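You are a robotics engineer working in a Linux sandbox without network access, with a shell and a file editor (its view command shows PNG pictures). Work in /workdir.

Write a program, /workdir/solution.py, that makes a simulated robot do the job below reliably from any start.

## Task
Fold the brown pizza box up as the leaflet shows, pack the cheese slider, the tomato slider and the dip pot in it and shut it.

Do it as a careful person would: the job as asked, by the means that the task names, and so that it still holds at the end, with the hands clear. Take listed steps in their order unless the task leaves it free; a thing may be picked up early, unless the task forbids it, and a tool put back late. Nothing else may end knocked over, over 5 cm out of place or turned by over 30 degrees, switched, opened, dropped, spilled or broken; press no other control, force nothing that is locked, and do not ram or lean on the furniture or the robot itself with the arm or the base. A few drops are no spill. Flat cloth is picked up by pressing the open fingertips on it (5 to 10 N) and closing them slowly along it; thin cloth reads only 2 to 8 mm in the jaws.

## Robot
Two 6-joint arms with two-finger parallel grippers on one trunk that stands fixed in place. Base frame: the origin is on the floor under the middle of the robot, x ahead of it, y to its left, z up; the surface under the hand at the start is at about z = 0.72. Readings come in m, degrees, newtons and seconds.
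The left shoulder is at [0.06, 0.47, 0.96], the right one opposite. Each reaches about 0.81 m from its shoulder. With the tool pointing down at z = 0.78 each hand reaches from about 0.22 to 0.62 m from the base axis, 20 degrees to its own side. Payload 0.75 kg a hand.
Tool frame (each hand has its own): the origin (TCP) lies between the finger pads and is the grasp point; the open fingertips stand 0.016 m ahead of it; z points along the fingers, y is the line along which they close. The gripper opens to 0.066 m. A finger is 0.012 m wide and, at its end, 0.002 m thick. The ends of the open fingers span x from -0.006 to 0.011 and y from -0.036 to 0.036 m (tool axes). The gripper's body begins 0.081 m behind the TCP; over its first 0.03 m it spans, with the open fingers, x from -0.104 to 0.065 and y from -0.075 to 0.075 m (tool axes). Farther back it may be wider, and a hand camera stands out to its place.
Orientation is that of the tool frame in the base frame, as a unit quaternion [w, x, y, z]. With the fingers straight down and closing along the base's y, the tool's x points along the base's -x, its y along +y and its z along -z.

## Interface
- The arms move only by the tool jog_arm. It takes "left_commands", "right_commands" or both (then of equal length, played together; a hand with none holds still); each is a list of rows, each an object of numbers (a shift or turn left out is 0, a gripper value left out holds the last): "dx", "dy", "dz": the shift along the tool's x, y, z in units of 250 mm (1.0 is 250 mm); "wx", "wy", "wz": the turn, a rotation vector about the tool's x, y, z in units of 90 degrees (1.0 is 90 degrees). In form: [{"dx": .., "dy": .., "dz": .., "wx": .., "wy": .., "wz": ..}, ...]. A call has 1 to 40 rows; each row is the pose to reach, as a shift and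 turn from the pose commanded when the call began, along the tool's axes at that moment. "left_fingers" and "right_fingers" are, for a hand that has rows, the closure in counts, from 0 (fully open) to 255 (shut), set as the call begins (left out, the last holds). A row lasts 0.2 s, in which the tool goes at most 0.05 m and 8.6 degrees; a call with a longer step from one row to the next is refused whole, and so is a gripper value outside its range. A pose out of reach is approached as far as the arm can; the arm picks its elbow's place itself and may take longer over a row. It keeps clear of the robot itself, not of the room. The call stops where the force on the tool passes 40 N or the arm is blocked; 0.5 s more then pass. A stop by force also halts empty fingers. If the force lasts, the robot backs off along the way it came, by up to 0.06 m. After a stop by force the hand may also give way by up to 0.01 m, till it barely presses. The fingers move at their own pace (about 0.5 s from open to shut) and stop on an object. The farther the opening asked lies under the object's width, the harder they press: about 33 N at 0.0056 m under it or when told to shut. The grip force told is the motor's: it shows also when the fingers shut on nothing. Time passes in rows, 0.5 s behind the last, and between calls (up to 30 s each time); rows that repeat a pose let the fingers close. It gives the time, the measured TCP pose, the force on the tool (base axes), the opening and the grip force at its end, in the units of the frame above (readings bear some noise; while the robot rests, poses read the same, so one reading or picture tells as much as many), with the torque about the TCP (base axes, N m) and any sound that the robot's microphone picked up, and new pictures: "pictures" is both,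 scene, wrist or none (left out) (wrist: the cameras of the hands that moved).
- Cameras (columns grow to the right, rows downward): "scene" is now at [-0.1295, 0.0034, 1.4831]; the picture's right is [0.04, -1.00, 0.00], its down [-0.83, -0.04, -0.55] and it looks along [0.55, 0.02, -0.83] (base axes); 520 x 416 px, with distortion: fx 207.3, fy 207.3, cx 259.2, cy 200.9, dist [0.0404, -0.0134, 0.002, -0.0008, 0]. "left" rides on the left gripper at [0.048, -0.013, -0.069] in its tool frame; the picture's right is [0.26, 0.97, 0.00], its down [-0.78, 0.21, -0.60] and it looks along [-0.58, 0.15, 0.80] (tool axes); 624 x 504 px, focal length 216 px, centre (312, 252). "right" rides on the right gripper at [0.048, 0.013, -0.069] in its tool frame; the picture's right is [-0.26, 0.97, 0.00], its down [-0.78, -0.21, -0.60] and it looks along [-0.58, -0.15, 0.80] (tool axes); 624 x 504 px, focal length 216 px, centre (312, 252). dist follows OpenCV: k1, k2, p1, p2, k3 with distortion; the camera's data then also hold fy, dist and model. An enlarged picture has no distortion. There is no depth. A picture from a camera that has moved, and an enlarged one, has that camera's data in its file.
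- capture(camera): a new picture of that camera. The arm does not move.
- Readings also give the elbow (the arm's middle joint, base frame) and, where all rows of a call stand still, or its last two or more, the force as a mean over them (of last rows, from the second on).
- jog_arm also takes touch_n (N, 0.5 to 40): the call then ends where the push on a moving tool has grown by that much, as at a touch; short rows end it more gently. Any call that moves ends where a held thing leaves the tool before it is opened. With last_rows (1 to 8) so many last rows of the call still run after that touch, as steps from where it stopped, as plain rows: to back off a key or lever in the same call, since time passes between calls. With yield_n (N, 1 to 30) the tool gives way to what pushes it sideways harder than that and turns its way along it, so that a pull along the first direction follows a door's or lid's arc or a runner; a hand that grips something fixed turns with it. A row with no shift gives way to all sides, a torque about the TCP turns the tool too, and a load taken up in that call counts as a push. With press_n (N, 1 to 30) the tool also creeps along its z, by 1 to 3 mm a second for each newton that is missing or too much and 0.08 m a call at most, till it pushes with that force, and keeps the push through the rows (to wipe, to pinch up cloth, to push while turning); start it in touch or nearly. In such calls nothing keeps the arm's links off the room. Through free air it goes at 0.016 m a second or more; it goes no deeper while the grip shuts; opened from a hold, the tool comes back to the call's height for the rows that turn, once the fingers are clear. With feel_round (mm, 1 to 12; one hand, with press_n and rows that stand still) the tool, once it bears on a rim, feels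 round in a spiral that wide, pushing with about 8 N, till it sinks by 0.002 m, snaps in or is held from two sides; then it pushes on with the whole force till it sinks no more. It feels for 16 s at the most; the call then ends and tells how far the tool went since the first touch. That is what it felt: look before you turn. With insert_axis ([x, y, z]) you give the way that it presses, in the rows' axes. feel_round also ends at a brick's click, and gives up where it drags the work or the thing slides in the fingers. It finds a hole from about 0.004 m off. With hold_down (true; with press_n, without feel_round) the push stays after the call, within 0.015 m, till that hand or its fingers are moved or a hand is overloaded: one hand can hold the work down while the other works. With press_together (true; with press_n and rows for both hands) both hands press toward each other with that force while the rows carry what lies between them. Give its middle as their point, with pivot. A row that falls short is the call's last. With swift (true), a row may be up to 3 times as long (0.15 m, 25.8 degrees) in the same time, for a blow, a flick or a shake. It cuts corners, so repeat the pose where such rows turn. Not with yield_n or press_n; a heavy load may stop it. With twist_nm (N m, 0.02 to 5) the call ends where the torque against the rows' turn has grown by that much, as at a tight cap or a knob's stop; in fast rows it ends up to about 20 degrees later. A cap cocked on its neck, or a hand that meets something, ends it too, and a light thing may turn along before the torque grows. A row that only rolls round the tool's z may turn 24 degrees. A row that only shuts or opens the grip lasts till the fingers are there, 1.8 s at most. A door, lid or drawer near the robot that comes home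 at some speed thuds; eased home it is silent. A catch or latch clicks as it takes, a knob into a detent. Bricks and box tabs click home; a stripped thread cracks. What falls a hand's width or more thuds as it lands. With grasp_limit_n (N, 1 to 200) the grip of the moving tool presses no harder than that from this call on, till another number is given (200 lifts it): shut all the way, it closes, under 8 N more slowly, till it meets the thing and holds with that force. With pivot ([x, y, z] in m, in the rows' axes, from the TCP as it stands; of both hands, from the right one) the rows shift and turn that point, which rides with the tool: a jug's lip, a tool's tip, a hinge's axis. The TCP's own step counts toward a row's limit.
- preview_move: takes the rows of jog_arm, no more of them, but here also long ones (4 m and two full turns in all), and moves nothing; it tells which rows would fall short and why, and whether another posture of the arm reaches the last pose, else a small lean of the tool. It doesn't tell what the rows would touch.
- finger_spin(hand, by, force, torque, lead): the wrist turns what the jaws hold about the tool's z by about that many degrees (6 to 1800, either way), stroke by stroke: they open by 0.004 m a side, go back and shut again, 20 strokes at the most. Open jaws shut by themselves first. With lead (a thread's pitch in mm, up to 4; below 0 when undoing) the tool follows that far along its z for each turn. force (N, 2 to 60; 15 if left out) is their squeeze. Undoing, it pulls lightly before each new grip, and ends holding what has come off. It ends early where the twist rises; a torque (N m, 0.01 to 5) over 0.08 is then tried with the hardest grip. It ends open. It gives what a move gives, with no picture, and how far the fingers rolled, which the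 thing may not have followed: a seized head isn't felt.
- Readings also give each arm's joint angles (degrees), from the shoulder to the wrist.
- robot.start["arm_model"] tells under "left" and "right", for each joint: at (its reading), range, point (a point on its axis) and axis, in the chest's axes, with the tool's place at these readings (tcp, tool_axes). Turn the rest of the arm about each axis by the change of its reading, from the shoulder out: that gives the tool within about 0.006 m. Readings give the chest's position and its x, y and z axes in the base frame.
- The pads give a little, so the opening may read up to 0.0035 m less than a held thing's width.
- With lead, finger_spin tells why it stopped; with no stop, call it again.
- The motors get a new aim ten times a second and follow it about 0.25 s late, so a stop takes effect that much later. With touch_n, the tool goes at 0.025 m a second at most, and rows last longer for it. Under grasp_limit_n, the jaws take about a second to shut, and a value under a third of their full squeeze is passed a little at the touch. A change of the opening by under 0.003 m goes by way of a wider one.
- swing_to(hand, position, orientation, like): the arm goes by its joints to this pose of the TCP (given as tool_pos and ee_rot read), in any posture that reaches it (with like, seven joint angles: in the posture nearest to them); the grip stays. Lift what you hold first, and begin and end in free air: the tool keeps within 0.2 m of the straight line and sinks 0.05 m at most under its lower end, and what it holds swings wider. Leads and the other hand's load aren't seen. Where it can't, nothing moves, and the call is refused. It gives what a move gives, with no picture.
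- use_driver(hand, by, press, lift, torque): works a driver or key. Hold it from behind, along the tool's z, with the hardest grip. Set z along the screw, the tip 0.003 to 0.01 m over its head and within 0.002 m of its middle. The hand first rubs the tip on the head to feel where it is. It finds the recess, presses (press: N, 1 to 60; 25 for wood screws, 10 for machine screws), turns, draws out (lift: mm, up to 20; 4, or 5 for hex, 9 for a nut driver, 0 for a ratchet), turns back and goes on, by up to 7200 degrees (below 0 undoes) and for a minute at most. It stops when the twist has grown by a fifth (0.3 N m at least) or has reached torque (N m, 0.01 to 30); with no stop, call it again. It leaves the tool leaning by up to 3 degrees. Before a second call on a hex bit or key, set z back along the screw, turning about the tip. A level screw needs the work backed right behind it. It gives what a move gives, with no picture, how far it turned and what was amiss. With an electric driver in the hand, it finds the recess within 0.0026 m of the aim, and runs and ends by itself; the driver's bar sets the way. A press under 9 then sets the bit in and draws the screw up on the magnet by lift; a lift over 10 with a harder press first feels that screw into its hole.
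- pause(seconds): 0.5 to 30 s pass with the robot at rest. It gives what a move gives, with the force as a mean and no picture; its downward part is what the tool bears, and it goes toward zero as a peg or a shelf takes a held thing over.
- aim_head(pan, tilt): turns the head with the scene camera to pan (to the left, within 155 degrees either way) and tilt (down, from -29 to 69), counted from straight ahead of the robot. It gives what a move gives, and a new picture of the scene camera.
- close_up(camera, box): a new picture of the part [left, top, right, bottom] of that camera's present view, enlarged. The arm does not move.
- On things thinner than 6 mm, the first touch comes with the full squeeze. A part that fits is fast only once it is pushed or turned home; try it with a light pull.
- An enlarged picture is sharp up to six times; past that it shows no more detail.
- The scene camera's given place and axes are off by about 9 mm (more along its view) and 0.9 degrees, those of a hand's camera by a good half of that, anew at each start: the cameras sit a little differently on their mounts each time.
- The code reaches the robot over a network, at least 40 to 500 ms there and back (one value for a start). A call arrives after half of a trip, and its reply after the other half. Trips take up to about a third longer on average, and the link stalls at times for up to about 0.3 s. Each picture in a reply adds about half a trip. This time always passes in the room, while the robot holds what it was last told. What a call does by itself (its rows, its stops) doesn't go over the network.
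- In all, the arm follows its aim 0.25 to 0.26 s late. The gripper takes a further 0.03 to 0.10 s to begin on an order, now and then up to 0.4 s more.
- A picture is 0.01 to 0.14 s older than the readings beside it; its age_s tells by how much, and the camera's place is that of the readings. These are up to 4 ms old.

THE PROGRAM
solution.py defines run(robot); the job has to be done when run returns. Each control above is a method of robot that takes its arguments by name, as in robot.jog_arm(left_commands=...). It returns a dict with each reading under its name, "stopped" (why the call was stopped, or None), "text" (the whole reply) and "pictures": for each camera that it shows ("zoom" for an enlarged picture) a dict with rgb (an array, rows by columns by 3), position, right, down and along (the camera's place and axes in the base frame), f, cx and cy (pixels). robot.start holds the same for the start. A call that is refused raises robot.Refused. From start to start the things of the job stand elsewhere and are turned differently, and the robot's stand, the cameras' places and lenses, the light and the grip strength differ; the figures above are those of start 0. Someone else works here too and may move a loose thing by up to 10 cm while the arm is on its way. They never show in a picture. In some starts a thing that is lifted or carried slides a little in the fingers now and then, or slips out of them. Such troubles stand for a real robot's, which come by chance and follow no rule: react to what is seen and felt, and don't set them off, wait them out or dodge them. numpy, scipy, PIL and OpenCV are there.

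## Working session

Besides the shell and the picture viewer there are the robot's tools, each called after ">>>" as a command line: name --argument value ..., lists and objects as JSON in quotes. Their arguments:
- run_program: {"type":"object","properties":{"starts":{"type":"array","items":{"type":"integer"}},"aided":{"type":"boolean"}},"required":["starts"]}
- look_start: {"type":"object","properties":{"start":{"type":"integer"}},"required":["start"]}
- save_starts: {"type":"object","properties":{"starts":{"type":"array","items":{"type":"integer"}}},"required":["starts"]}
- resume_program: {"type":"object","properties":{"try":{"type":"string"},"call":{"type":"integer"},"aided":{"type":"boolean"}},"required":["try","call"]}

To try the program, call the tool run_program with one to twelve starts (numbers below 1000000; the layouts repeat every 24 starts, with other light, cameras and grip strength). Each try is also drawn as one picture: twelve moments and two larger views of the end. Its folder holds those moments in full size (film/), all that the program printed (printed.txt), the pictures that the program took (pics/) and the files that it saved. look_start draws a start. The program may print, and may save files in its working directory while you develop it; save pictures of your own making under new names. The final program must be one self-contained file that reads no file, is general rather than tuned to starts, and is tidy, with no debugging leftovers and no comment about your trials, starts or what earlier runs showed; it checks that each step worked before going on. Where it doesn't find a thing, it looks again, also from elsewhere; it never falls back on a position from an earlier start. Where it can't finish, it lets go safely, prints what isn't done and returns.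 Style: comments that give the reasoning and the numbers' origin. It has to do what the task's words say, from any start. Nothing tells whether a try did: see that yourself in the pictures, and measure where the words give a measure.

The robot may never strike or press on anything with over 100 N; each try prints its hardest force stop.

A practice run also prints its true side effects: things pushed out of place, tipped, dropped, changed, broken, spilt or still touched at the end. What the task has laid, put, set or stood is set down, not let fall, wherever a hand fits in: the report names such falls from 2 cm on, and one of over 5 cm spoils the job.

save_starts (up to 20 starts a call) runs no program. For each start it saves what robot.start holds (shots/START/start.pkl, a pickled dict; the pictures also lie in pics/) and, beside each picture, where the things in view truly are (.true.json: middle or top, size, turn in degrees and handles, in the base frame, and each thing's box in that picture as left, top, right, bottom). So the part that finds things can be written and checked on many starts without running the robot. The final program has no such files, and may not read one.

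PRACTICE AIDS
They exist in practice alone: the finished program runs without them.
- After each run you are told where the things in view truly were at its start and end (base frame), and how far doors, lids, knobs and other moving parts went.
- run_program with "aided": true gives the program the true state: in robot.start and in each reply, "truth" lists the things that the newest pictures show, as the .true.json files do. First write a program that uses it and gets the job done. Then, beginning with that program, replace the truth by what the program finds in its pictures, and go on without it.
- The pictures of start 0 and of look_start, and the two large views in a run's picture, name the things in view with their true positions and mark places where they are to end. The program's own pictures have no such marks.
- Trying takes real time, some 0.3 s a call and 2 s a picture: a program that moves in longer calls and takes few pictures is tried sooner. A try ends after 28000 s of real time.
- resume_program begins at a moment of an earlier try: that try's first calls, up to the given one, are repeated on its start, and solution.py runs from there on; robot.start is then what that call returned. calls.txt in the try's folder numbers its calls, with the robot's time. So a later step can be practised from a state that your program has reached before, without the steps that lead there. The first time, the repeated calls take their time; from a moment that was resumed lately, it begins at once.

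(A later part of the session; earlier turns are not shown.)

```bash
cd /workdir; wc -l src/*.py dev/*.py; cat src/f_fold.py
```

```text
   120 src/a_head.py
    99 src/b_box.py
   138 src/c_arm.py
   262 src/d_motion.py
   535 src/e_vision.py
   619 src/f_fold.py
   241 src/g_pack.py
    16 src/z_run.py
     9 dev/build.py
    19 dev/cal1.py
    38 dev/cal2.py
    32 dev/cal3.py
   225 dev/core1.py
   246 dev/core2.py
    42 dev/crash.py
    41 dev/dry.py
    13 dev/e1.py
    31 dev/e2.py
    21 dev/e3.py
    20 dev/e4.py
    17 dev/e5.py
    33 dev/e6.py
    21 dev/e7.py
    22 dev/e8.py
    15 dev/feas.py
    58 dev/fing.py
    40 dev/fit0.py
    14 dev/fr.py
    18 dev/geo1.py
    21 dev/geo2.py
    22 dev/geo3.py
   136 dev/harness.py
    40 dev/kin.py
    21 dev/lay.py
    55 dev/lib0.py
    14 dev/load.py
    12 dev/mk.py
    13 dev/mont.py
     7 dev/rec.py
    24 dev/shot.py
    16 dev/stiff.py
    13 dev/t1.py
     8 dev/t2.py
    13 dev/t3.py
     5 dev/t4.py
    39 dev/t5.py
    23 dev/v1.py
    17 dev/vis0.py
  3504 total
# ---------------------------------------------------------------- folding
# Measured on this card: a crease bent to some angle springs back to 0.64 of what that exceeds 15 degrees,
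# and resists with about 1.6 N mm a radian for each mm of its length.

HOLD_FORCE = 24.0       # on the base: with the finger's friction enough for the folds, and well under the 40 N stop
EDGE_PUSH = 9.5         # on a flat panel's edge: enough to lift it past its yield, less than the holder bears
FOLD_GAP = 40.0
PACKING_PLACE = np.array([358.0, -100.0, 68.0])
WALL_HEIGHT = 58.0
STRIP = ('front wall', 'wall top', 'inner wall')
NOSE_UP = 36.0                  # what the back wall's crease keeps of a right angle, under the box's weight
STRIP_SPOTS = (22, 52, 82)      # along the inner wall's edge: on a tab or clear of both


def rest_after(peak):
    return 0.64 * max(peak - 15, 0)


def peak_for(rest):
    return rest / 0.64 + 15


def fold_force(angle, rest, length, radius):
    return 1.6 * length * np.radians(max(angle - max(rest, rest_after(angle)), 0)) / radius


def outer_finger(R, outward, gap):
    """From between the jaws to the end of the finger that lies toward 'outward'."""
    y = R[..., 1]
    return y * np.sign(np.sum(y * outward, axis=-1, keepdims=True)) * gap / 2


def under_edge(edge, radial, outward, depth, R, gap=FOLD_GAP):
    """Where the tip is when a panel's edge has ridden 'depth' up the outer finger's face.

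    Once the panel is steeper than the finger, the finger's end pushes on its face, that far from the edge.
    """
    along = np.cross(UP, outward)
    down = unit(R[..., 2] - np.multiply.outer(R[..., 2] @ along, along))
    steeper = (-radial @ outward > down @ outward)[..., None]
    return edge + depth * np.where(steeper, -radial, down) - outer_finger(R, outward, gap)


class Folder(Watcher):
    """The folds. One hand presses the box on the table, the other works."""

    def __init__(self, robot):
        super().__init__(robot)
        self.peaks = {}

    def insist(self, what, done, action, panel, tries, place=None, slack=6):
        """Bring the box to its place and attempt a step at a panel, until the look after it shows that it is done."""
        for _ in range(tries):
            if done():
                return
            if place is not None:
                self.bring(place, slack)
            self.attempt(what, action, panel)
        if not done():
            raise GiveUp(f'could not {what}')

    def attempt(self, what, action, panel=None):
        before = self.box
        for step in (action, self.withdraw):
            try:
                step()
            except Miss as miss:
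                self.note('miss', what, miss)
                print(f'Trouble on the way to {what}: {miss}')
        self.look(panel, before)

    def withdraw(self):
        """Take all push off both hands, loosen their hold and lift them the way that is freest."""
        for arm in self.arms:
            if arm.force.any():
                arm.q = arm.measured()
            if arm.holding:
                self.release(arm, self.opening(arm) + 20)
        paths = {}
        for arm in self.arms:
            tip, R = arm.pose()
            if tip[2] < TABLE + 75:
                ups = UP - np.linspace(0, 1, 4)[:, None] * R[:, 2] * [1, 1, 0] / max(-R[2, 2], 0.5)
                tips = tip + ups[:, None] * np.linspace(0, TABLE + 85 - tip[2], 7)[1:, None]
                space = np.nan_to_num(self.free_space(arm, arm.solve(tips, R), arm.gap), nan=-99)
                paths[arm] = self.straight(arm, [Way(tip, R), Way(tips[np.minimum(space, 20).sum(1).argmax(), -1], R, step=25)])
        if paths:
            self.play(paths)

    def stand_clear(self):
        for step in (self.withdraw, lambda: self.park(self.left), lambda: self.park(self.right)):
            try:
                step()
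            except Miss as miss:
                print(f'Trouble in drawing back: {miss}')

    def best_place(self, wish, shapes, margin, *tasks):
        """The place nearest the wished one where the box, in all these shapes, keeps a margin to the room.

        Each task lists ways (arm, opening, tips, axes) to work at the box as it stands; one should be possible there.
        """
        here = self.box.place
        points = np.concatenate([rim_points(shape)[::6] for shape in shapes]
                                + [slab.world(np.c_[slab.corners, 0 * slab.offsets])
                                   for shape in shapes for slab in shape.solids()])
        outside = {name: solid for name, solid in (self.things | {'plate': PLATE}).items()
                   if name == 'tray' or self.box.slabs['base'].distance(solid.t) > 5}
        best = np.array(wish, float)
        for spread in (35, 25, 10, 4):
            places = best + self.rng.normal(0, spread, (200, 3)) * [1, 1, 0.18] * np.arange(200).clip(0, 1)[:, None]
            turns = rot(2, np.radians(places[:, 2] - here[2]))

            def there(points):
                return (points - here * [1, 1, 0]) @ np.swapaxes(turns, 1, 2) + (places * [1, 1, 0])[:, None]

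            # If it cannot be helped, the tray may be nudged; the leaflet less so, and the rest not at all.
            cost = norm((places - wish) * [1, 1, 4])
            for name, solid in outside.items():
                overlap = np.maximum(margin - solid.distance(there(points), sideways=True).min(1), 0)
                cost += {'tray': 0.5, 'leaflet': 4}.get(name, 20) * overlap ** 2
            for task in tasks:
                hardships = []
                for arm, gap, tips, R in task:
                    q = arm.solve(there(tips), turns[:, None] @ R)
                    clear = np.nan_to_num(clearance(arm.balls(q, gap), self.room()))
                    hardships.append((np.maximum(6 - joint_room(q), 0) ** 2 + np.maximum(14 - clear, 0) ** 2).max(1))
                cost += 2 * np.min(hardships, axis=0)
            best = places[cost.argmin()]
        return best

    def pressing_plans(self, arm, spots, boxes, keep=300, dragged=None):
        """Ways to press with the shut fingers on one of the spots (u, v) of the panels that lie on the table."""
        n = 900
        home = unit((arm.shoulder - boxes[0].at(*spots[0])) * [1, 1, 0])
        R = tilted(home, self.rng.uniform(-30, 52, n), self.rng.uniform(-42, 42, n), self.rng.uniform(-180, 180, n))
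        spots = np.c_[np.array(spots)[self.rng.integers(len(spots), size=n)], CARD + resting_height(R)]
        places = [boxes[0]] + [dragged] * bool(dragged)
        tips = np.stack([box.slabs[box.ground].world(spots) for box in places], 1)
        tilt = np.degrees(np.arccos(-R[:, 2, 2]))
        flat = [name for name in PANELS if all(box.axes(name)[2, 2] > 0.99 for box in boxes)]
        return self.rate(arm, R, tips, 0, boxes + places[1:], flat, 0.1 * tilt + np.maximum(tilt - 42, 0), keep)

    def ridge_plans(self, arm, u, alongs, boxes):
        """Ways to press on the wall top with the shut fingers, their broad way across it so that they stay on it."""
        n, (out, along, _) = 400, self.box.axes()
        lean, ahead = self.rng.uniform(-45, 45, n), self.rng.uniform(-12, 12, n)
        R = tilted(along, lean, -ahead, self.rng.choice([0, 180], n) + self.rng.uniform(-25, 25, n))
        spots = np.c_[np.full(n, u), self.rng.choice(alongs, n), WALL_HEIGHT + resting_height(R)]
        return self.rate(arm, R, self.box.slabs['base'].world(spots)[:, None], 0, boxes,
                         (*STRIP, 'side+', 'front ear+', 'front ear-'), abs(lean) / 8 + abs(ahead) / 4, 100)

    def team(self, options):
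        """Of several (worker's plans, holder's plans), the best pair."""
        score, work, hold = max((self.pair(*option) for option in options), key=lambda found: found[0])
        self.note('team', score, work, hold)
        if work is None:
            raise Miss('there is no room for both hands')
        return work, hold

    def make_room(self, arm, postures):
        """Park the other hand if it is near any of these postures."""
        other = self.other(arm)
        if arm_to_arm(arm.balls(postures), other.balls()).min() < 30 and not other.force.any():
            self.park(other)

    def hover(self, arm, tip, R, gap):
        """Come to a place above the work and take out what the arm is off there."""
        self.fly(arm, tip, R, gap)
        self.move(arm, Way(tip, R), rest=1)
        if not self.other(arm).force.any():
            self.check_place()

    def press(self, plan, force=HOLD_FORCE):
        tip, R = plan.tips[0], plan.R
        self.make_room(plan.arm, plan.q)
        self.hover(plan.arm, tip + UP * 18, R, 0)
        self.move(plan.arm, Way(tip, R, step=6), Way(tip, R, -UP * force), rest=1)

    def drag(self, place):
        """Drag the flat blank under two pressing fingers, which grip the card a little better than the table does.

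        They press far apart and near the corners of panels, or the table's friction would win in a turn.
        """
        start, end = self.box, self.box.moved(place)
        spots = {self.left: [(120, 80), (75, 80), (70, 130), (120, 130), (175, 75), (120, 40)],
                 self.right: [(-120, -80), (-75, -80), (-70, -130), (-120, -130), (-170, -75), (-75, -40)]}
        plans = self.team([[self.pressing_plans(arm, spots[arm], [start], 40, end) for arm in self.arms]])
        for plan in plans:
            self.press(plan, 12)
        aims = {plan.arm: plan.tips[0] for plan in plans}
        for share in (1, 0.6, 0.6):
            left = [(plan.tips[1] - plan.arm.pose(plan.arm.measured())[0]) * [1, 1, 0] for plan in plans]
            if max(norm(left)) < 5:
                break
            paths = {}
            for plan, d in zip(plans, left):
                tips = np.linspace(aims[plan.arm], aims[plan.arm] + d * share, int(max(norm(left)) / 10) + 3)
                force = 2.5 * d / max(norm(d), 5) - UP * 12
                paths[plan.arm] = [(plan.arm.solve(tip, plan.R), force) for tip in [*tips, tips[-1]]]
                aims[plan.arm] = tips[-1]
            if any(joint_room(path[-1][0]) < -9 for path in paths.values()):
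                break
            self.play(paths)
        self.box = end

    def pinch(self, arm, force=14):
        """Shut the jaws on card, so lightly that their opening still shows whether there is any."""
        arm.holding = True
        self.move(arm, gap=0, rest=5, grasp_limit_n=force)
        self.show(arm, 'pinch')
        if self.opening(arm) < 0.7:
            raise Miss('the jaws shut on nothing')

    def release(self, arm, gap):
        arm.holding = False
        self.move(arm, gap=gap, rest=2, grasp_limit_n=200)

    def pinch_pose(self, box, name, along, depth, side, flip):
        """Tip and axes for the jaws astride a standing wall, 'depth' down from its top, the wrist leaning along it."""
        crease, angle = box.crease(name), box.angles[name]
        z = -np.multiply.outer(cos(side), crease.radial(angle)) - np.multiply.outer(sin(side), crease.along)
        tip = (crease.middle + crease.radial(angle) * (PANELS[name].reach - depth)
               + crease.normal(angle) * PANELS['wall top'].reach / 2 * (name == 'front wall')
               + np.multiply.outer(along, crease.along))
        return tip, frame(z, np.multiply.outer(flip, crease.normal(angle)))

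    def take_hold(self, boxes, walls, depth=24, force=14):
        """Pinch one of the walls so that the hand can go along with all these boxes. Returns the arm and its ways."""
        n, plans = 300, []
        for name in walls:
            grasp = self.rng.uniform(-55, 55, n), depth, self.rng.uniform(-35, 35, n), self.rng.choice([-1, 1], n)
            path = [boxes[0], *boxes, boxes[-1]]
            tips, R = (np.stack(part, 1) for part in zip(*[self.pinch_pose(box, name, *grasp) for box in path]))
            tips[:, [0, -1]] -= R[..., 2][:, [0, -1]] * (depth + 20)
            for arm in self.arms:
                plans += self.rate(arm, R, tips, 32, path, STRIP if name == 'front wall' else [name],
                                   abs(grasp[0]) / 20 + abs(grasp[2]) / 8, 1)
        if not plans:
            raise Miss('no hand can get hold of the box')
        score, arm, R, _, tips, _, _ = max(plans, key=lambda plan: plan.score)
        self.note('hold', round(score), arm.name)
        self.make_room(arm, arm.solve(tips, R))
        self.hover(arm, tips[0], R[0], 32)
        self.move(arm, Way(tips[1], R[1]))
        self.pinch(arm, force)
        return arm, [Way(*pose) for pose in zip(tips[1:], R[1:])]

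    def shift(self, place, walls):
        """Pinch one of the standing walls and slide the box along the table."""
        arm, (start, end, away) = self.take_hold([self.box, self.box.moved(place)], walls)
        self.move(arm, *[way._replace(tip=way.tip + UP * 3) for way in (start, end)], end, rest=1)
        self.box = self.box.moved(place)
        self.release(arm, 32)
        self.move(arm, away)

    def edge_stroke(self, name, start, peak, R, swing, along):
        """Box and way for each step of the stroke that raises a panel whose edge is off the table.

        Past upright the hand leans back by 'swing' more, which spares reach.
        """
        crease, reach = self.box.crease(name), PANELS[name].reach
        steps = []
        for angle in np.linspace(start, peak, int((peak - start) / 6) + 2):
            depth = np.interp(angle, [start + 15, start + 50], [min(reach * sin(start), 12), 12])
            axes = about(crease.along, swing * np.interp(angle, [70, 125], [0, 1])) @ R
            tip = under_edge(crease.point(angle, reach, along), crease.radial(angle), crease.out, depth, axes)
            force = (0.8 * fold_force(angle, start, 176, reach - depth) * crease.normal(angle)
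                     - np.interp(angle, [25, 55], [6, 0]) * crease.radial(angle))
            steps.append((self.box.folded({name: angle}), Way(tip, axes, force)))
        return steps

    def plan_lift(self, name, stroke, alongs, inwards):
        """Both hands' parts in a stroke that starts at the edge of a panel; the holder presses in line with it.
< truncated lines 324-424 >
...lower edge
        still clears the card under it.
        """
        side, steps = PANELS[name].parent, []
        start, upright = self.box.angles[name], self.box.angles[side]
        for angle in np.linspace(start, peak, int((peak - start) / 5.9) + 2):
            box = self.box.folded({name: angle, side: np.interp(angle, [start, start + 25], [upright, 87])})
            crease = box.folded({side: min(box.angles[side] + 5, 87)}).crease(name)
            up = crease.along * np.sign(crease.along[2])
            z = np.multiply.outer(sin(lean), crease.radial(angle)) - np.multiply.outer(cos(lean), up)
            u, v = np.sign(PANELS[name].hinge)
            steps.append((box, Way(box.at(u * (88.2 + 39), v * 150.2, CARD / 2, name) + z * 13,
                                   frame(z, np.multiply.outer(flip, crease.normal(angle))))))
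        return steps

    def turn_ear(self, name, rest):
        """Pinch an ear and roll the hand about its crease. A mere push would lean the softer side wall over."""
        peak, gap = min(self.overbend(name, rest), 156), 20 if name == 'back ear+' else 30
        lean, flip = np.tile(np.arange(-15, 28, 3.0), 2), np.repeat([1, -1], 15)
        steps = self.ear_stroke(name, peak, lean, flip)
        boxes, ways = zip(*[steps[k] for k in np.linspace(0, len(steps) - 1, 7).astype(int)])
        tips, R = (np.stack(part, 1) for part in list(zip(*ways))[:2])
        u, v = np.sign(PANELS[name].hinge)
        spots = [(a, b) for a in (-40, 0, 40, 55) for b in (-40, 0, 40) if np.hypot(a - 75 * u, b - 70 * v) > 125]
        spots += [(a, b) for a in (165, 178, 193) for b in (30, 55, 68, 82)]
        work, hold = self.team([(self.rate(arm, R, tips, 20, boxes, [name, PANELS[name].parent], abs(lean) / 5),
                                 self.pressing_plans(self.other(arm), spots, list(boxes[::3]))) for arm in self.arms])
        arm, steps = work.arm, self.ear_stroke(name, peak, lean[work.index], flip[work.index])
        self.press(hold, 16)
        first = steps[0][1]
        self.hover(arm, first.tip - first.R[:, 2] * 32, first.R, gap)
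        self.move(arm, first)
        self.pinch(arm)
        self.trace(arm, name, [way for _, way in steps], gap=0, grasp_limit_n=200)
        self.box, self.peaks[name] = self.box.folded({name: rest_after(peak) - 3}), peak
        self.take(self.robot.pause(seconds=15))
        self.move(arm, *[way for box, way in steps[-2::-1] if box.angles[name] > rest_after(peak) - 6])
        self.release(arm, 24)

    def strip(self, wall, top):
        """The box with its front wall at an angle, and the two creases of the wall top sharing the angle 'top'."""
        return self.box.folded({'front wall': wall, 'wall top': top / 2, 'inner wall': top / 2})

    def strip_stroke(self, R, swing, along):
        """Box and way for each step that raises the front wall, from the free edge of the inner wall on.

        A push out there would fold the wall top over before the wall is up. So as soon as that edge is off
        the table, the finger goes in under it, as near to the wall top as lets the other finger clear the ears.
        """
        foot, steps = self.box.crease('front wall'), []
        walls = np.linspace(max(self.box.angles['front wall'], 22), 89, 12)
        for wall, top, lever in [(0, 0, 51.5), (0, 34, 51.5)] + [(wall, 22, 6) for wall in walls]:
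            box = self.strip(wall, top)
            finger = box.crease('inner wall').point(top / 2, lever, along)
            steps.append((box, Way(finger - outer_finger(R, foot.out, FOLD_GAP), R,
                                   0.8 * fold_force(wall, 0, 196, 68) * foot.normal(wall))))
        return steps

    def raise_strip(self):
        hold, arm, first, (R, swing, along) = self.plan_lift('front wall', self.strip_stroke, STRIP_SPOTS,
                                                             (110, 130, 150))
        self.press(hold)
        ways, out = [way for _, way in self.strip_stroke(R, swing, along)[2:]], self.box.axes()[0]
        edge = self.box.at(204.8, along, 0, 'inner wall')
        if edge[2] < TABLE + 5:
            self.lift_edge(arm, self.start_lift(arm, first, R, self.strip(0, 0).crease('wall top'), 58.3, along))
        else:
            beside = edge - outer_finger(R, out, FOLD_GAP) + out * 12
            self.hover(arm, beside + UP * 15, R, FOLD_GAP)
            self.move(arm, Way(beside - UP * min(edge[2] - TABLE - 1, 20), R))
        self.trace(arm, 'front wall', [ways[0]._replace(force=-3 * out, step=7)] + ways[1:])
        self.box = self.strip(rest_after(89), 15)
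        self.take(self.robot.pause(seconds=12))
        tip = ways[-1].tip
        self.move(arm, *[Way(tip + out * ahead + UP * up, R, step=15) for ahead, up in ((35, 5), (65, 35), (70, 70))])

    def tuck_stroke(self, side, flip, along):
        """Box, way and opening for each step that folds the wall top over and the inner wall down.

        The inner finger first presses hard just inside the wall top, which bends that alone, then goes out on
        the inner wall and leads it down. The hand leans outward, so that the other finger gets behind the front
        wall; closing, it keeps that from springing back, and the wall top ends up between the two.
        """
        out, steps = self.box.axes()[0], []
        rest = [self.box.angles[name] for name in STRIP]
        # The three angles, how far out on the inner wall the finger is, the hand's lean and its downward push.
        keys = [(78, 14, 12, 35, 28, 0), (86, 22, 19, 35, 28, 1), (88, 34, 27, 35, 28, 2), (88, 47, 29, 35, 30, 3),
                (88, 57, 30, 34, 33, 3), (88, 58, 30, 24, 35, 5), (88, 60, 30, 15, 35, 7), (88, 72, 36, 14, 33, 10),
                (88, 82, 46, 16, 29, 10), (88, 86, 58, 21, 22, 8), (89, 86, 68, 30, 13, 5), (89, 86, 72, 44, 4, 2)]
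        keys = [(*rest, 34, 28, 0)] * 2 + keys
        for k, (wall, top, inner, lever, lean, push) in enumerate(keys):
            box, R = self.box.folded(dict(zip(STRIP, (wall, top, inner)))), tilted(out, lean + 0 * side, side, flip)
            crease, foot = box.crease('inner wall'), box.crease('front wall')
            finger = crease.point(inner, lever, along)
            if k < 2:       # down beside the free edge, then in under it
                finger += out * (20 * crease.radial(inner) @ out + 12) + UP * 25 * (k == 0)
            gap = 56
            if k > 1 and top + inner > 80:
                gap = (finger - foot.point(wall, 0)) @ foot.normal(wall) / cos(lean + wall - 90) + 1
            steps.append((box, Way(finger + outer_finger(R, out, gap), R, -UP * push), gap))
        return steps

    def tuck_strip(self):
        side, flip = np.tile(np.arange(-28, 29, 2.0), 2), np.repeat([0, 180], 29)
        spots, options = [(a, b) for a in (-60, -45, -30) for b in (-40, -20, 0, 20, 40)], []
        for along in (50,):
            steps = self.tuck_stroke(side, flip, along)
            boxes, ways, _ = zip(*[steps[k] for k in np.linspace(0, len(steps) - 1, 7).astype(int)])
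            tips, R = (np.stack(part, 1) for part in list(zip(*ways))[:2])
            options += [([plan._replace(index=(plan.index, along)) for plan in self.rate(
                arm, R, tips, 40, boxes, STRIP, abs(abs(side) - 20) / 3)],
                self.pressing_plans(self.other(arm), spots, [box for box, _, _ in steps[2:11]])) for arm in self.arms]
        work, hold = self.team(options)
        arm, (i, along) = work.arm, work.index
        steps = self.tuck_stroke(side[i], flip[i], along)
        self.press(hold)
        self.hover(arm, *steps[0][1][:2], steps[0][2])
        for _, way, gap in steps[1:]:
            self.trace(arm, 'front wall', [way], gap=gap)
        self.box = self.strip(90, 180)
        self.seat_tabs(arm, along, steps[-1][1].R)
        self.release(arm, 30)

    def seat_tabs(self, arm, along, R):
        """Squeeze the foot of the inner wall home.

        The tabs are 2 mm too long to pass and scrape over the base. A slight lift eases that,
        and an outward pull adds to the squeeze.
        """
        out, gap = self.box.axes()[0], self.opening(arm)
        self.trace(arm, 'front wall', [Way(self.box.at(93 - gap / 2, along, 9), R, -UP * 3)] * 3, gap=gap + 2)
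        for pull in (0, 3, 5, 7, 0, 7, 9, 0, 9, 11):
            gap = self.opening(arm)
            if gap < 11:
                return
            self.trace(arm, 'front wall', [Way(self.box.at(96 - gap / 2, along, 12), R, UP * 3 + out * pull)] * 4, gap=0)
        raise Miss('the inner wall did not come home')

    def press_tabs(self):
        """The tabs stand in their slots; a push on the inner side of the wall top drives them through."""
        plans = [plan for arm in self.arms for plan in self.ridge_plans(arm, 85, (-40, 0, 40), [self.box])]
        if not plans:
            raise Miss('no hand reaches the wall top')
        self.press(max(plans, key=lambda plan: plan.score), 20)

    def bring(self, place, slack=6):
        """Slide the box to a place where the hands have room: by a wall if one stands, else flat."""
        walls = ('side-', 'side+', 'front wall') if self.box.ground == 'base' else ('front wall',)
        walls = [name for name in walls if self.box.angles[name] > 60]
        slides = 0
        while slides < 4 and norm((self.box.place - place) * [1, 1, 2.5]) > slack:
            self.attempt('slide the box', lambda: self.shift(place, walls) if walls else self.drag(place))
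            slides += 1
        return slides

    def fold(self, name, rest, least, how, place, slack):
        self.insist(f'fold the {name}', lambda: self.box.angles[name] > least, lambda: how(name, rest), name, 9,
                    place, slack)

    def clear_place(self, name, wish):
        """A place near the wished one where the named panel can swing up."""
        return self.best_place(wish, [self.box.folded({name: angle}) for angle in (0, 45, 60, 85)], 8)

    def fold_sides(self):
        for name, wish, slack in (('side-', (311, -191, 45), 16), ('side+', (345, -215, 42), 6)):
            self.fold(name, 85, 82, self.raise_panel, self.clear_place(name, wish), slack)

    def fold_ears(self):
        """Once the ear next to the robot's plate is in, the box can come nearer to the left arm."""
        way = self.ear_stroke('back ear+', 90, np.array([9.0]), np.array([1]))[0][1]
        R = tilted(self.box.axes()[1], np.array([30.0]), 0.0, 90.0)
        place = self.best_place((378, -205, 46), [self.box], 5, [(self.right, 20, way.tip, way.R)],
                                [(self.left, 0, self.box.at(u, 80)[None], R) for u in (180, 195)])
        self.fold('back ear+', 91, 84, self.turn_ear, place, 7)
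        place = self.best_place((305, -160, 47), [self.box], 12)
        for name, least in (('front ear+', 81), ('front ear-', 81), ('back ear-', 84)):
            self.fold(name, 91, least, self.turn_ear, place, 12)

    def fold_front(self):
        R = tilted(self.box.axes()[0], np.array([10, 15]), np.array([-3, 20]))
        works = [(self.left, FOLD_GAP, np.array([self.box.at(193, v)] * 2), R) for v in STRIP_SPOTS]
        place = self.best_place((310, -175, 48), [self.box], 8, works)
        self.insist('raise the front wall', lambda: self.box.angles['front wall'] > 42, self.raise_strip,
                    'front wall', 9, place, 9)
        self.save('strip')
        self.insist('fold the inner wall down', lambda: self.box.angles['inner wall'] > 75, self.tuck_strip,
                    'front wall', 2, place, 14)
        self.click_tabs()

    def click_tabs(self):
        for _ in range(2):
            if self.heard.count('click') < 2:
                self.attempt('click the tabs home', self.press_tabs)

    def pitched(self, pitch, place, bend=0.0):
        """The box with its nose up. Its lid lies flat on the table once the pitch has passed the crease's bend."""
        return Box(place, 'lid', self.box.angles | {'back wall': max(pitch, bend)}, max(bend - pitch, 0))

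    def rock_up(self):
        """Fold the back wall by tipping the rest of the box up about its crease.

        The box stays nose up, as far as the crease keeps its bend. So it can slide on over the things in
        front of it, which brings its lid out from under the robot's plate, flat and in reach.
        """
        start, bend, peak = self.box.place, self.box.angles['back wall'], 97
        end = self.best_place((500, -20, 45), [self.pitched(NOSE_UP - 5, start)], 12)
        pitches = np.r_[np.linspace(bend * (self.box.ground == 'lid'), peak, 13), np.linspace(peak, NOSE_UP, 7)[1:]]
        shares = np.interp(np.maximum.accumulate(pitches) - pitches[0], [0, 20, 45, peak], [0, 0.5, 0.95, 1])
        boxes = [self.pitched(pitch, start + (end - start) * share, bend) for pitch, share in zip(pitches, shares)]
        arm, ways = self.take_hold(boxes, ['front wall'], 38, 200)
        self.box = boxes[-1]
        self.trace(arm, ('back wall', 'lid', 'back ear+', 'side+', 'side-', 'front wall', 'inner wall'), ways[:13])
        self.take(self.robot.pause(seconds=10))
        self.move(arm, *ways[13:-1])
        self.release(arm, 32)
        self.move(arm, ways[-1])

    def fold_back(self):
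        self.insist('fold the back wall', lambda: self.box.ground == 'lid' and self.box.angles['back wall'] > 25,
                    self.rock_up, 'back wall', 4)

    def fold_lid(self):
        """The wings have to stand upright to go in. The flap is left short, so that it rubs and holds the lid."""
        for name, wish, rest, least in (('wing-', (495, -10, 45), 80, 86), ('flap', (495, -10, 45), 62, 55),
                                        ('wing+', (520, -20, 38), 80, 86)):
            self.fold(name, rest, least, self.raise_panel, self.clear_place(name, wish), 14)
            self.save(name)

    def rock_down(self):
        """Put the box back on its base. The lid rises as the nose comes down, and passes the robot's plate."""
        start, pitch, boxes = self.box.place, self.box.angles['back wall'], [self.box]
        for share, way in ((0.15, 0.1), (0.3, 0.25), (0.45, 0.45), (0.6, 0.65), (0.75, 0.85), (0.88, 1), (1, 1)):
            shape = Box(start, 'lid', self.box.angles, pitch * share)
            place = self.best_place(start + (PACKING_PLACE - start) * way, [shape], 12)
            boxes.append(Box(place, 'lid', self.box.angles, pitch * share))
        self.note('down', [(b.place, round(min(s.distance(rim_points(b)).min() for s in self.room()))) for b in boxes])
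        arm, ways = self.take_hold(boxes, ['front wall'], 38, 200)
        self.move(arm, *ways[:-1], rest=1)
        self.box = Box(place, 'base', self.box.angles)
        self.release(arm, 32)
        self.move(arm, ways[-1])

    def stand(self):
        self.insist('put the box on its base', lambda: self.box.ground == 'base', self.rock_down, 'back wall', 4)
        self.click_tabs()
```

```bash
cd /workdir; cat src/b_box.py src/d_motion.py
```

```text
# ---------------------------------------------------------------- the box
# The flat blank, measured in pictures of it: u runs from the middle of the base to the front wall,
# v to the left of that. A '+' or '-' in a panel's name is the sign of its v.

CARD = 3.0
Panel = namedtuple('Panel', 'parent hinge outward reach corners')


def mirrored(half):
    return half + [(u, -v) for u, v in reversed(half)]


def make_panels():
    panels = {
        'base': Panel(None, None, None, 0, rectangle(-91.7, 91.5, -96.5, 96.5)),
        'front wall': Panel('base', (91.5, 0), (1, 0), 55.0, rectangle(91.5, 146.5, -98, 98)),
        'wall top': Panel('front wall', (146.5, 0), (1, 0), 6.8, rectangle(146.5, 153.3, -94, 94)),
        'inner wall': Panel('wall top', (153.3, 0), (1, 0), 51.5, rectangle(153.3, 204.8, -94, 94)),
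        'back wall': Panel('base', (-91.7, 0), (-1, 0), 55.2, rectangle(-146.9, -91.7, -98, 98)),
        'lid': Panel('back wall', (-146.9, 0), (-1, 0), 172.9, rectangle(-319.8, -146.9, -92, 92)),
        'flap': Panel('lid', (-319.8, 0), (-1, 0), 47.2, mirrored([(-319.8, 88), (-367, 78)])),
    }
    for s, tag in ((1, '+'), (-1, '-')):
        panels['side' + tag] = Panel('base', (0, s * 96.5), (0, s), 55.2,
                                     rectangle(-88.2, 88.2, s * 96.5, s * 151.7))
        for e, end in ((1, 'front'), (-1, 'back')):
            ear = [(88.2, 99), (147, 99), (147, 140), (129, 150.2), (88.2, 150.2)]
            panels[f'{end} ear{tag}'] = Panel('side' + tag, (e * 88.2, s * 124.6), (e, 0), 58.8,
                                              [(e * u, s * v) for u, v in ear])
        wing = [(-150, 92), (-158, 108), (-172, 121), (-204, 135.6), (-292, 135.6), (-312, 92)]
        panels['wing' + tag] = Panel('lid', (-248, s * 92), (0, s), 43.6, [(u, s * v) for u, v in wing])
    return panels


PANELS = make_panels()
SIDES = {name: polygon_sides(np.array(p.corners, float)) for name, p in PANELS.items()}


class Crease(namedtuple('Crease', 'middle out up along')):
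    """A crease in the room: its panel starts out along 'out' and folds toward 'up'."""

    def radial(self, angle):
        return self.out * cos(angle) + self.up * sin(angle)

    def normal(self, angle):
        return self.radial(angle + 90)

    def point(self, angle, radius, along=0.0):
        """A point on the panel's outer face."""
        return self.middle + self.radial(angle) * radius - self.normal(angle) * CARD / 2 + self.along * along


class Box:
    """Where the box is: x, y and heading of the blank, the panel that lies on the table, all hinge angles.

    While it is carried, 'tip' turns all of it nose down about the back wall's foot.
    """

    def __init__(self, place, ground='base', angles=None, tip=0.0):
        self.place = np.array(place, float)
        self.ground = ground
        self.angles = dict.fromkeys(PANELS, 0.0) | (angles or {})
        flat = {'base': (np.eye(3), np.zeros(3))}
        for name, panel in PANELS.items():
            if panel.parent:
                hinge = np.r_[panel.hinge, CARD / 2]
                fold = turn(np.array([panel.outward[1], -panel.outward[0], 0]) * np.radians(self.angles[name]))
                R, t = flat[panel.parent]
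                flat[name] = R @ fold, t + R @ (hinge - fold @ hinge)
        heading, foot = rot(2, np.radians(self.place[2])), np.r_[PANELS['back wall'].hinge, CARD / 2]
        tipped = heading @ rot(1, np.radians(tip))
        R0 = tipped @ flat[ground][0].T
        t0 = np.r_[self.place[:2], TABLE] + (heading - tipped) @ foot - R0 @ flat[ground][1]
        self.slabs = {name: Slab(PANELS[name].corners, CARD, R0 @ R, t0 + R0 @ t, SIDES[name])
                      for name, (R, t) in flat.items()}

    def folded(self, angles):
        return Box(self.place, self.ground, self.angles | angles)

    def moved(self, place):
        return Box(place, self.ground, self.angles)

    def at(self, u, v, height=CARD, panel=None):
        return self.slabs[panel or self.ground].world([u, v, height])

    def axes(self, panel=None):
        """The u, v and inward directions of a panel."""
        return self.slabs[panel or self.ground].R.T

    def crease(self, name):
        panel = PANELS[name]
        parent = self.slabs[panel.parent]
        out, up = parent.R[:, :2] @ panel.outward, parent.R[:, 2]
        return Crease(parent.world(np.r_[panel.hinge, CARD / 2]), out, up, np.cross(up, out))

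    def solids(self, *but):
        return [slab for name, slab in self.slabs.items() if name not in but]


# ---------------------------------------------------------------- moving

Plan = namedtuple('Plan', 'score arm R index tips q balls')


def tilted(toward, lean, side, roll=0.0):
    """Tool axes with the wrist leaning 'toward' and to the left of that; at roll 0 the jaws close that way."""
    across = np.cross(UP, toward)
    z = -unit(UP + np.multiply.outer(np.tan(np.radians(lean)), toward)
              + np.multiply.outer(np.tan(np.radians(side)), across))
    return frame(z, np.cross(z, across)) @ rot(2, np.radians(roll))


def resting_height(R):
    """How far above a level surface the middle of the tilted 10 x 4 mm tip is when it touches."""
    return 4.9 * abs(R[..., 2, 0]) + 2 * abs(R[..., 2, 1])


class Mover:
    """Plays paths on the robot and finds paths that keep clear of the room and the other arm."""

    def __init__(self, robot):
        self.robot = robot
        self.left, self.right = self.arms = Arm('left'), Arm('right')
        self.rng = np.random.default_rng(0)
        self.box = None
        self.things = {}        # everything on the table but the box, as slabs
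        self.heard = ''
        self.take(robot.start)
        for arm in self.arms:
            arm.q, arm.sent = arm.measured(), self.tool_reading(arm)

    def other(self, arm):
        return self.right if arm is self.left else self.left

    def tool_reading(self, arm):
        w, x, y, z = self.reply[arm.name + '_ee_rot']
        return np.array(self.reply[arm.name + '_tool_pos']) * 1000, Rotation.from_quat([x, y, z, w]).as_matrix()

    def opening(self, arm):
        return self.reply[arm.name + '_finger_gap'] * 1000

    def take(self, reply):
        """Note a reply. Joint readings are rounded to 0.1 degrees, so the finer tool reading sharpens them."""
        self.reply = reply
        self.heard += reply['text']
        for arm in self.arms:
            q = np.radians(np.delete(reply[arm.name + '_joint angles'], 2)) * arm.signs
            p, R = self.tool_reading(arm)
            axes, points, tip, R_joints = chain(arm.shoulder, q)
            tcp = tip - R_joints @ TIP
            rates = np.r_[np.cross(axes, tcp - points).T / 0.1, axes.T / 0.0012, np.eye(6) / 0.0005]
            misses = np.r_[(p - tcp) / 0.1, turn_vector(R @ R_joints.T) / 0.0012, np.zeros(6)]
            arm.read = q + np.linalg.lstsq(rates, misses, rcond=None)[0]
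        return reply

    def play(self, paths, gaps=None, **options):
        """Run lists of (posture, force), one row each, on one or both arms."""
        count = max(len(path) for path in paths.values())
        poses = {}
        for arm, path in paths.items():
            poses[arm] = []
            for q, force in path + path[-1:] * (count - len(path)):
                axes, points, tip, _ = chain(arm.shoulder, q)
                # Friction acts against the way each joint goes; a growing push sinks in by 0.25 mm a newton.
                sink = 0.25 * force * max(1 - norm(arm.force) / max(norm(force), 1e-6), 0)
                shift = q - arm.q + np.linalg.solve(np.c_[np.cross(axes, tip - points), axes].T, np.r_[sink, 0, 0, 0])
                arm.sliding = np.clip(arm.sliding + shift / np.radians(0.08), -1, 1)
                arm.q, arm.force = q, force
                poses[arm].append(arm.command_for(q, force))
        for arm, gap in (gaps or {}).items():
            arm.gap = gap
            options[arm.name + '_fingers'] = finger_counts(gap)
        slides = 0
        while poses[arm]:
            poses = {arm: seq[1:] for arm, seq in self.legal_rows(poses).items()}
            for arm, seq in poses.items():
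                p0, R0 = arm.sent
                options[arm.name + '_commands'] = [
                    dict(zip(('dx', 'dy', 'dz', 'wx', 'wy', 'wz'),
                             np.r_[(p - p0) @ R0 / 250, turn_vector(R0.T @ R) / (np.pi / 2)].tolist()))
                    for p, R in seq[:40]]
            try:
                stopped = self.take(self.robot.jog_arm(**options))['stopped']
            except self.robot.Refused as refusal:
                for arm in paths:
                    arm.force = NO_FORCE
                    arm.q = arm.measured()
                raise Miss(str(refusal)) from refusal
            for arm, seq in poses.items():
                arm.sent = self.tool_reading(arm) if stopped else seq[:40][-1]
            # Open jaws that slide off a panel are taken for a lost hold; that is no reason to stop.
            slid = re.search(r'row (\d+) \((\w+) hand\): the held thing left', stopped or '')
            if stopped and not (slid and not getattr(self, slid[2]).holding):
                for arm in paths:
                    arm.q, arm.force = arm.measured(), NO_FORCE
                raise Miss(stopped)
            slides += bool(slid)
            poses = {arm: seq[int(slid[1]) - (slides < 4) if slid else 40:] for arm, seq in poses.items()}
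            for arm in paths:
                if f'{arm.name} hand out of reach' in self.reply['text'] and not poses[arm] and (
                        norm(arm.pose(arm.measured())[0] - arm.pose()[0]) > 9 + norm(arm.force)):
                    self.settle(arm)
                    raise Miss(f'the {arm.name} hand fell short')

    @staticmethod
    def legal_rows(poses):
        """The last commanded pose and these, with more between where a row would pass 50 mm or 8.6 degrees."""
        rows = {arm: [arm.sent] for arm in poses}
        for goals in zip(*poses.values()):
            steps = [(seq[-1], p - seq[-1][0], turn_vector(seq[-1][1].T @ R))
                     for seq, (p, R) in zip(rows.values(), goals)]
            parts = int(max(max(norm(d) / 48, np.degrees(norm(w)) / 8.4) for _, d, w in steps)) + 1
            for seq, ((p, R), d, w) in zip(rows.values(), steps):
                seq += [(p + d * i / parts, R @ turn(w * i / parts)) for i in range(1, parts + 1)]
        return rows

    def straight(self, arm, ways):
        """Rows that take the tip through the ways in straight lines."""
        (tip, R), force, rows = arm.pose(), arm.force, []
        for way in ways:
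            w = turn_vector(R.T @ way.R)
            count = max(1, int(np.ceil(max(norm(way.tip - tip) / way.step, np.degrees(norm(w)) / 6,
                                           norm(way.force - force) / 6) - 1e-6)))
            for f in np.arange(1, count + 1) / count:
                q = arm.solve(tip + (way.tip - tip) * f, R @ turn(w * f))
                if joint_room(q) < -9 or abs(q - (rows[-1][0] if rows else arm.q)).max() > 1:
                    raise Miss(f'the {arm.name} arm cannot follow its path')
                rows.append((q, force + (way.force - force) * f))
            tip, R, force = way.tip, way.R, way.force
        return rows

    def move(self, arm, *ways, gap=None, rest=0, **options):
        """Move one hand. If the other presses on the box, it leans against half of the sideways push."""
        rows = self.straight(arm, ways or [Way(*arm.pose(), arm.force)])
        paths = {arm: rows + rows[-1:] * rest}
        holder = self.other(arm)
        if holder.force[2] < 0 and any(force.any() for _, force in rows):
            paths[holder] = [(holder.q, np.r_[-force[:2] / 2, holder.force[2]]) for _, force in rows]
        self.play(paths, None if gap is None else {arm: gap}, **options)

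    def settle(self, arm):
        """In free air: put what the arm is off its aim into the next commands."""
        arm.q = arm.measured()
        arm.sent = arm.command_for(arm.q, arm.force)

    def room(self):
        return [PLATE, *self.things.values()]

    def rate(self, arm, R, tips, gap, boxes, touched=(), cost=0.0, keep=30):
        """The best of many strokes, whose tip passes tips[:, k] with axes R or R[:, k] while the box is boxes[k].

        The fingers may touch the named panels and come down to the table; all else should stay 25 mm off.
        """
        q = arm.solve(tips, R if R.ndim == 4 else R[:, None])
        room = joint_room(q).min(1)
        smooth = abs(np.diff(q, axis=1, prepend=q[:, :1])).max((1, 2)) < 2.2
        index = np.flatnonzero((room > 0) & smooth)
        q, cost = q[index], np.broadcast_to(cost, len(R))[index]
        balls = arm.balls(q, gap)
        clear = np.minimum(clearance(balls, self.room()), clearance(balls, [TABLE_TOP], FINGER_COUNT)).min(1)
        near = clear < 40       # the robot refuses commands that meet its plate, and those lack the offsets
        clear[near] = np.minimum(clear[near], clearance(arm.balls(q[near] - arm.offsets, gap), [PLATE]).min(1) + 2)
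        for k, box in enumerate(boxes):
            at = balls[:, min(k, q.shape[1] - 1)]
            clear = np.minimum(clear, clearance(at, box.solids(), FINGER_COUNT))
            clear = np.minimum(clear, clearance(at, box.solids(*touched), 2) + 10)
        score = (np.minimum(clear, 25) + 3 * np.minimum(clear - 10, 0) + 0.5 * np.minimum(room[index], 15)
                 - cost - 1.5 * abs(q[:, 0] - arm.q).max(1))
        return [Plan(score[i], arm, R[index[i]], index[i], tips[index[i]], q[i], balls[i])
                for i in np.argsort(-score)[:keep] if clear[i] > 3]

    @staticmethod
    def pair(first, second):
        """The best two plans, one of each list, that also keep the arms apart: score and both plans."""
        best = -np.inf, None, None
        scores, balls = np.array([b.score for b in second]), np.array([b.balls for b in second], np.float32)
        for a in first if second else ():
            hopeful = np.flatnonzero(a.score + scores + 30 > best[0])
            if len(hopeful):
                apart = arm_to_arm(a.balls.astype(np.float32), balls[hopeful, :, None]).min((1, 2))
                total = a.score + scores[hopeful] + np.minimum(apart, 30) + 3 * np.minimum(apart - 15, 0)
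                total[apart < 6] = -np.inf
                if total.max() > best[0]:
                    best = total.max(), a, second[hopeful[total.argmax()]]
        return best

    def free_space(self, arm, q, gap):
        balls = arm.balls(q, gap)
        solids = self.room() + [TABLE_TOP] + (self.box.solids() if self.box else [])
        return np.minimum(clearance(balls, solids), arm_to_arm(balls, self.other(arm).balls()) - 5)

    def route(self, arm, goal, gap):
        """Postures from here to the goal with straight, free joint moves between them; None if none is found."""
        nodes = [arm.q, goal]
        for q in (arm.q, goal):
            tip, R = arm.pose(q)
            home = unit((arm.shoulder - tip) * [1, 1, 0])
            nodes += [arm.solve(tip + shift, R) for d in (25, 60, 130)
                      for shift in (UP * d, -R[:, 2] * d, (UP + home) * d)]
            spread = tip + UP * 130 + home * 60 + self.rng.normal(0, 70, (25, 3))
            nodes += list(arm.solve(spread, Rotation.from_rotvec(self.rng.normal(0, 0.3, (25, 3))).as_matrix() @ R))
        nodes = np.array(nodes[:2] + [q for q in nodes[2:] if joint_room(q) > 0])
        tips, space = arm.pose(nodes)[0], self.free_space(arm, nodes, gap)

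        def length(i, j):
            return max(norm(tips[i] - tips[j]) / 45, np.degrees(abs(nodes[i] - nodes[j]).max()) / 8)

        def free(i, j):
            f = np.linspace(0, 1, int(3 * length(i, j)) + 3)
            wanted = np.minimum(20, np.minimum(space[i] + 12 * f * length(i, j) / 4,
                                               space[j] + 12 * (1 - f) * length(i, j) / 4) - 2)
            return (self.free_space(arm, nodes[i] + f[:, None] * (nodes[j] - nodes[i]), gap) > wanted).all()

        queue, done = [(0.0, 0.0, [0])], set()
        while queue:
            _, so_far, path = heapq.heappop(queue)
            if path[-1] in done or (len(path) > 1 and not free(*path[-2:])):
                continue
            if path[-1] == 1:
                return nodes[path]
            done.add(path[-1])
            for j in range(len(nodes)):
                if j not in done and (j == 1 or space[j] > 15):
                    total = so_far + length(path[-1], j) + 1
                    heapq.heappush(queue, (total + length(j, 1), total, path + [j]))
        return None

    def fly(self, arm, tip, R, gap=None, **options):
        """Take a free hand to a pose, sending the other one out of the way if it has to."""
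        goal = arm.solve(tip, R)
        if joint_room(goal) < -9:
            raise Miss(f'a place is out of reach of the {arm.name} arm')
        other, widest = self.other(arm), max(arm.gap, gap or 0)
        crowded = arm_to_arm(arm.balls(goal, widest), other.balls()) < 30 and not other.force.any()
        postures = None if crowded else self.route(arm, goal, widest)
        if postures is None and not other.force.any() and norm(other.pose()[0] - self.parking(other)) > 30:
            self.park(other)
        if postures is None:
            postures = self.route(arm, goal, widest)
        if postures is None:
            raise Miss(f'no free way for the {arm.name} arm')
        rows = []
        for a, b in zip(postures, postures[1:]):
            tips, axes = arm.pose(a + np.linspace(0, 1, 11)[:, None] * (b - a))
            turns = np.degrees(norm(turn_vector(np.swapaxes(axes[:-1], 1, 2) @ axes[1:])))
            count = int(10 * max(norm(np.diff(tips, axis=0)).max() / 40, turns.max() / 7.5)) + 1
            rows += [(a + (b - a) * f, NO_FORCE) for f in np.r_[np.arange(1, count + 1) / count, 1]]
        self.play({arm: rows}, None if gap is None else {arm: gap}, **options)
        self.settle(arm)

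    @staticmethod
    def parking(arm):
        """Well above the table and off to the arm's own side."""
        return np.array([300.0, arm.shoulder[1] * 0.75, 1060.0])

    def park(self, arm):
        R = tilted(np.array([0.0, 1.0, 0.0]), np.zeros(12), np.zeros(12), np.arange(12) * 30.0)
        tips = np.broadcast_to(self.parking(arm), (12, 1, 3))
        self.fly(arm, self.parking(arm), self.rate(arm, R, tips, arm.gap, [])[0].R)
```

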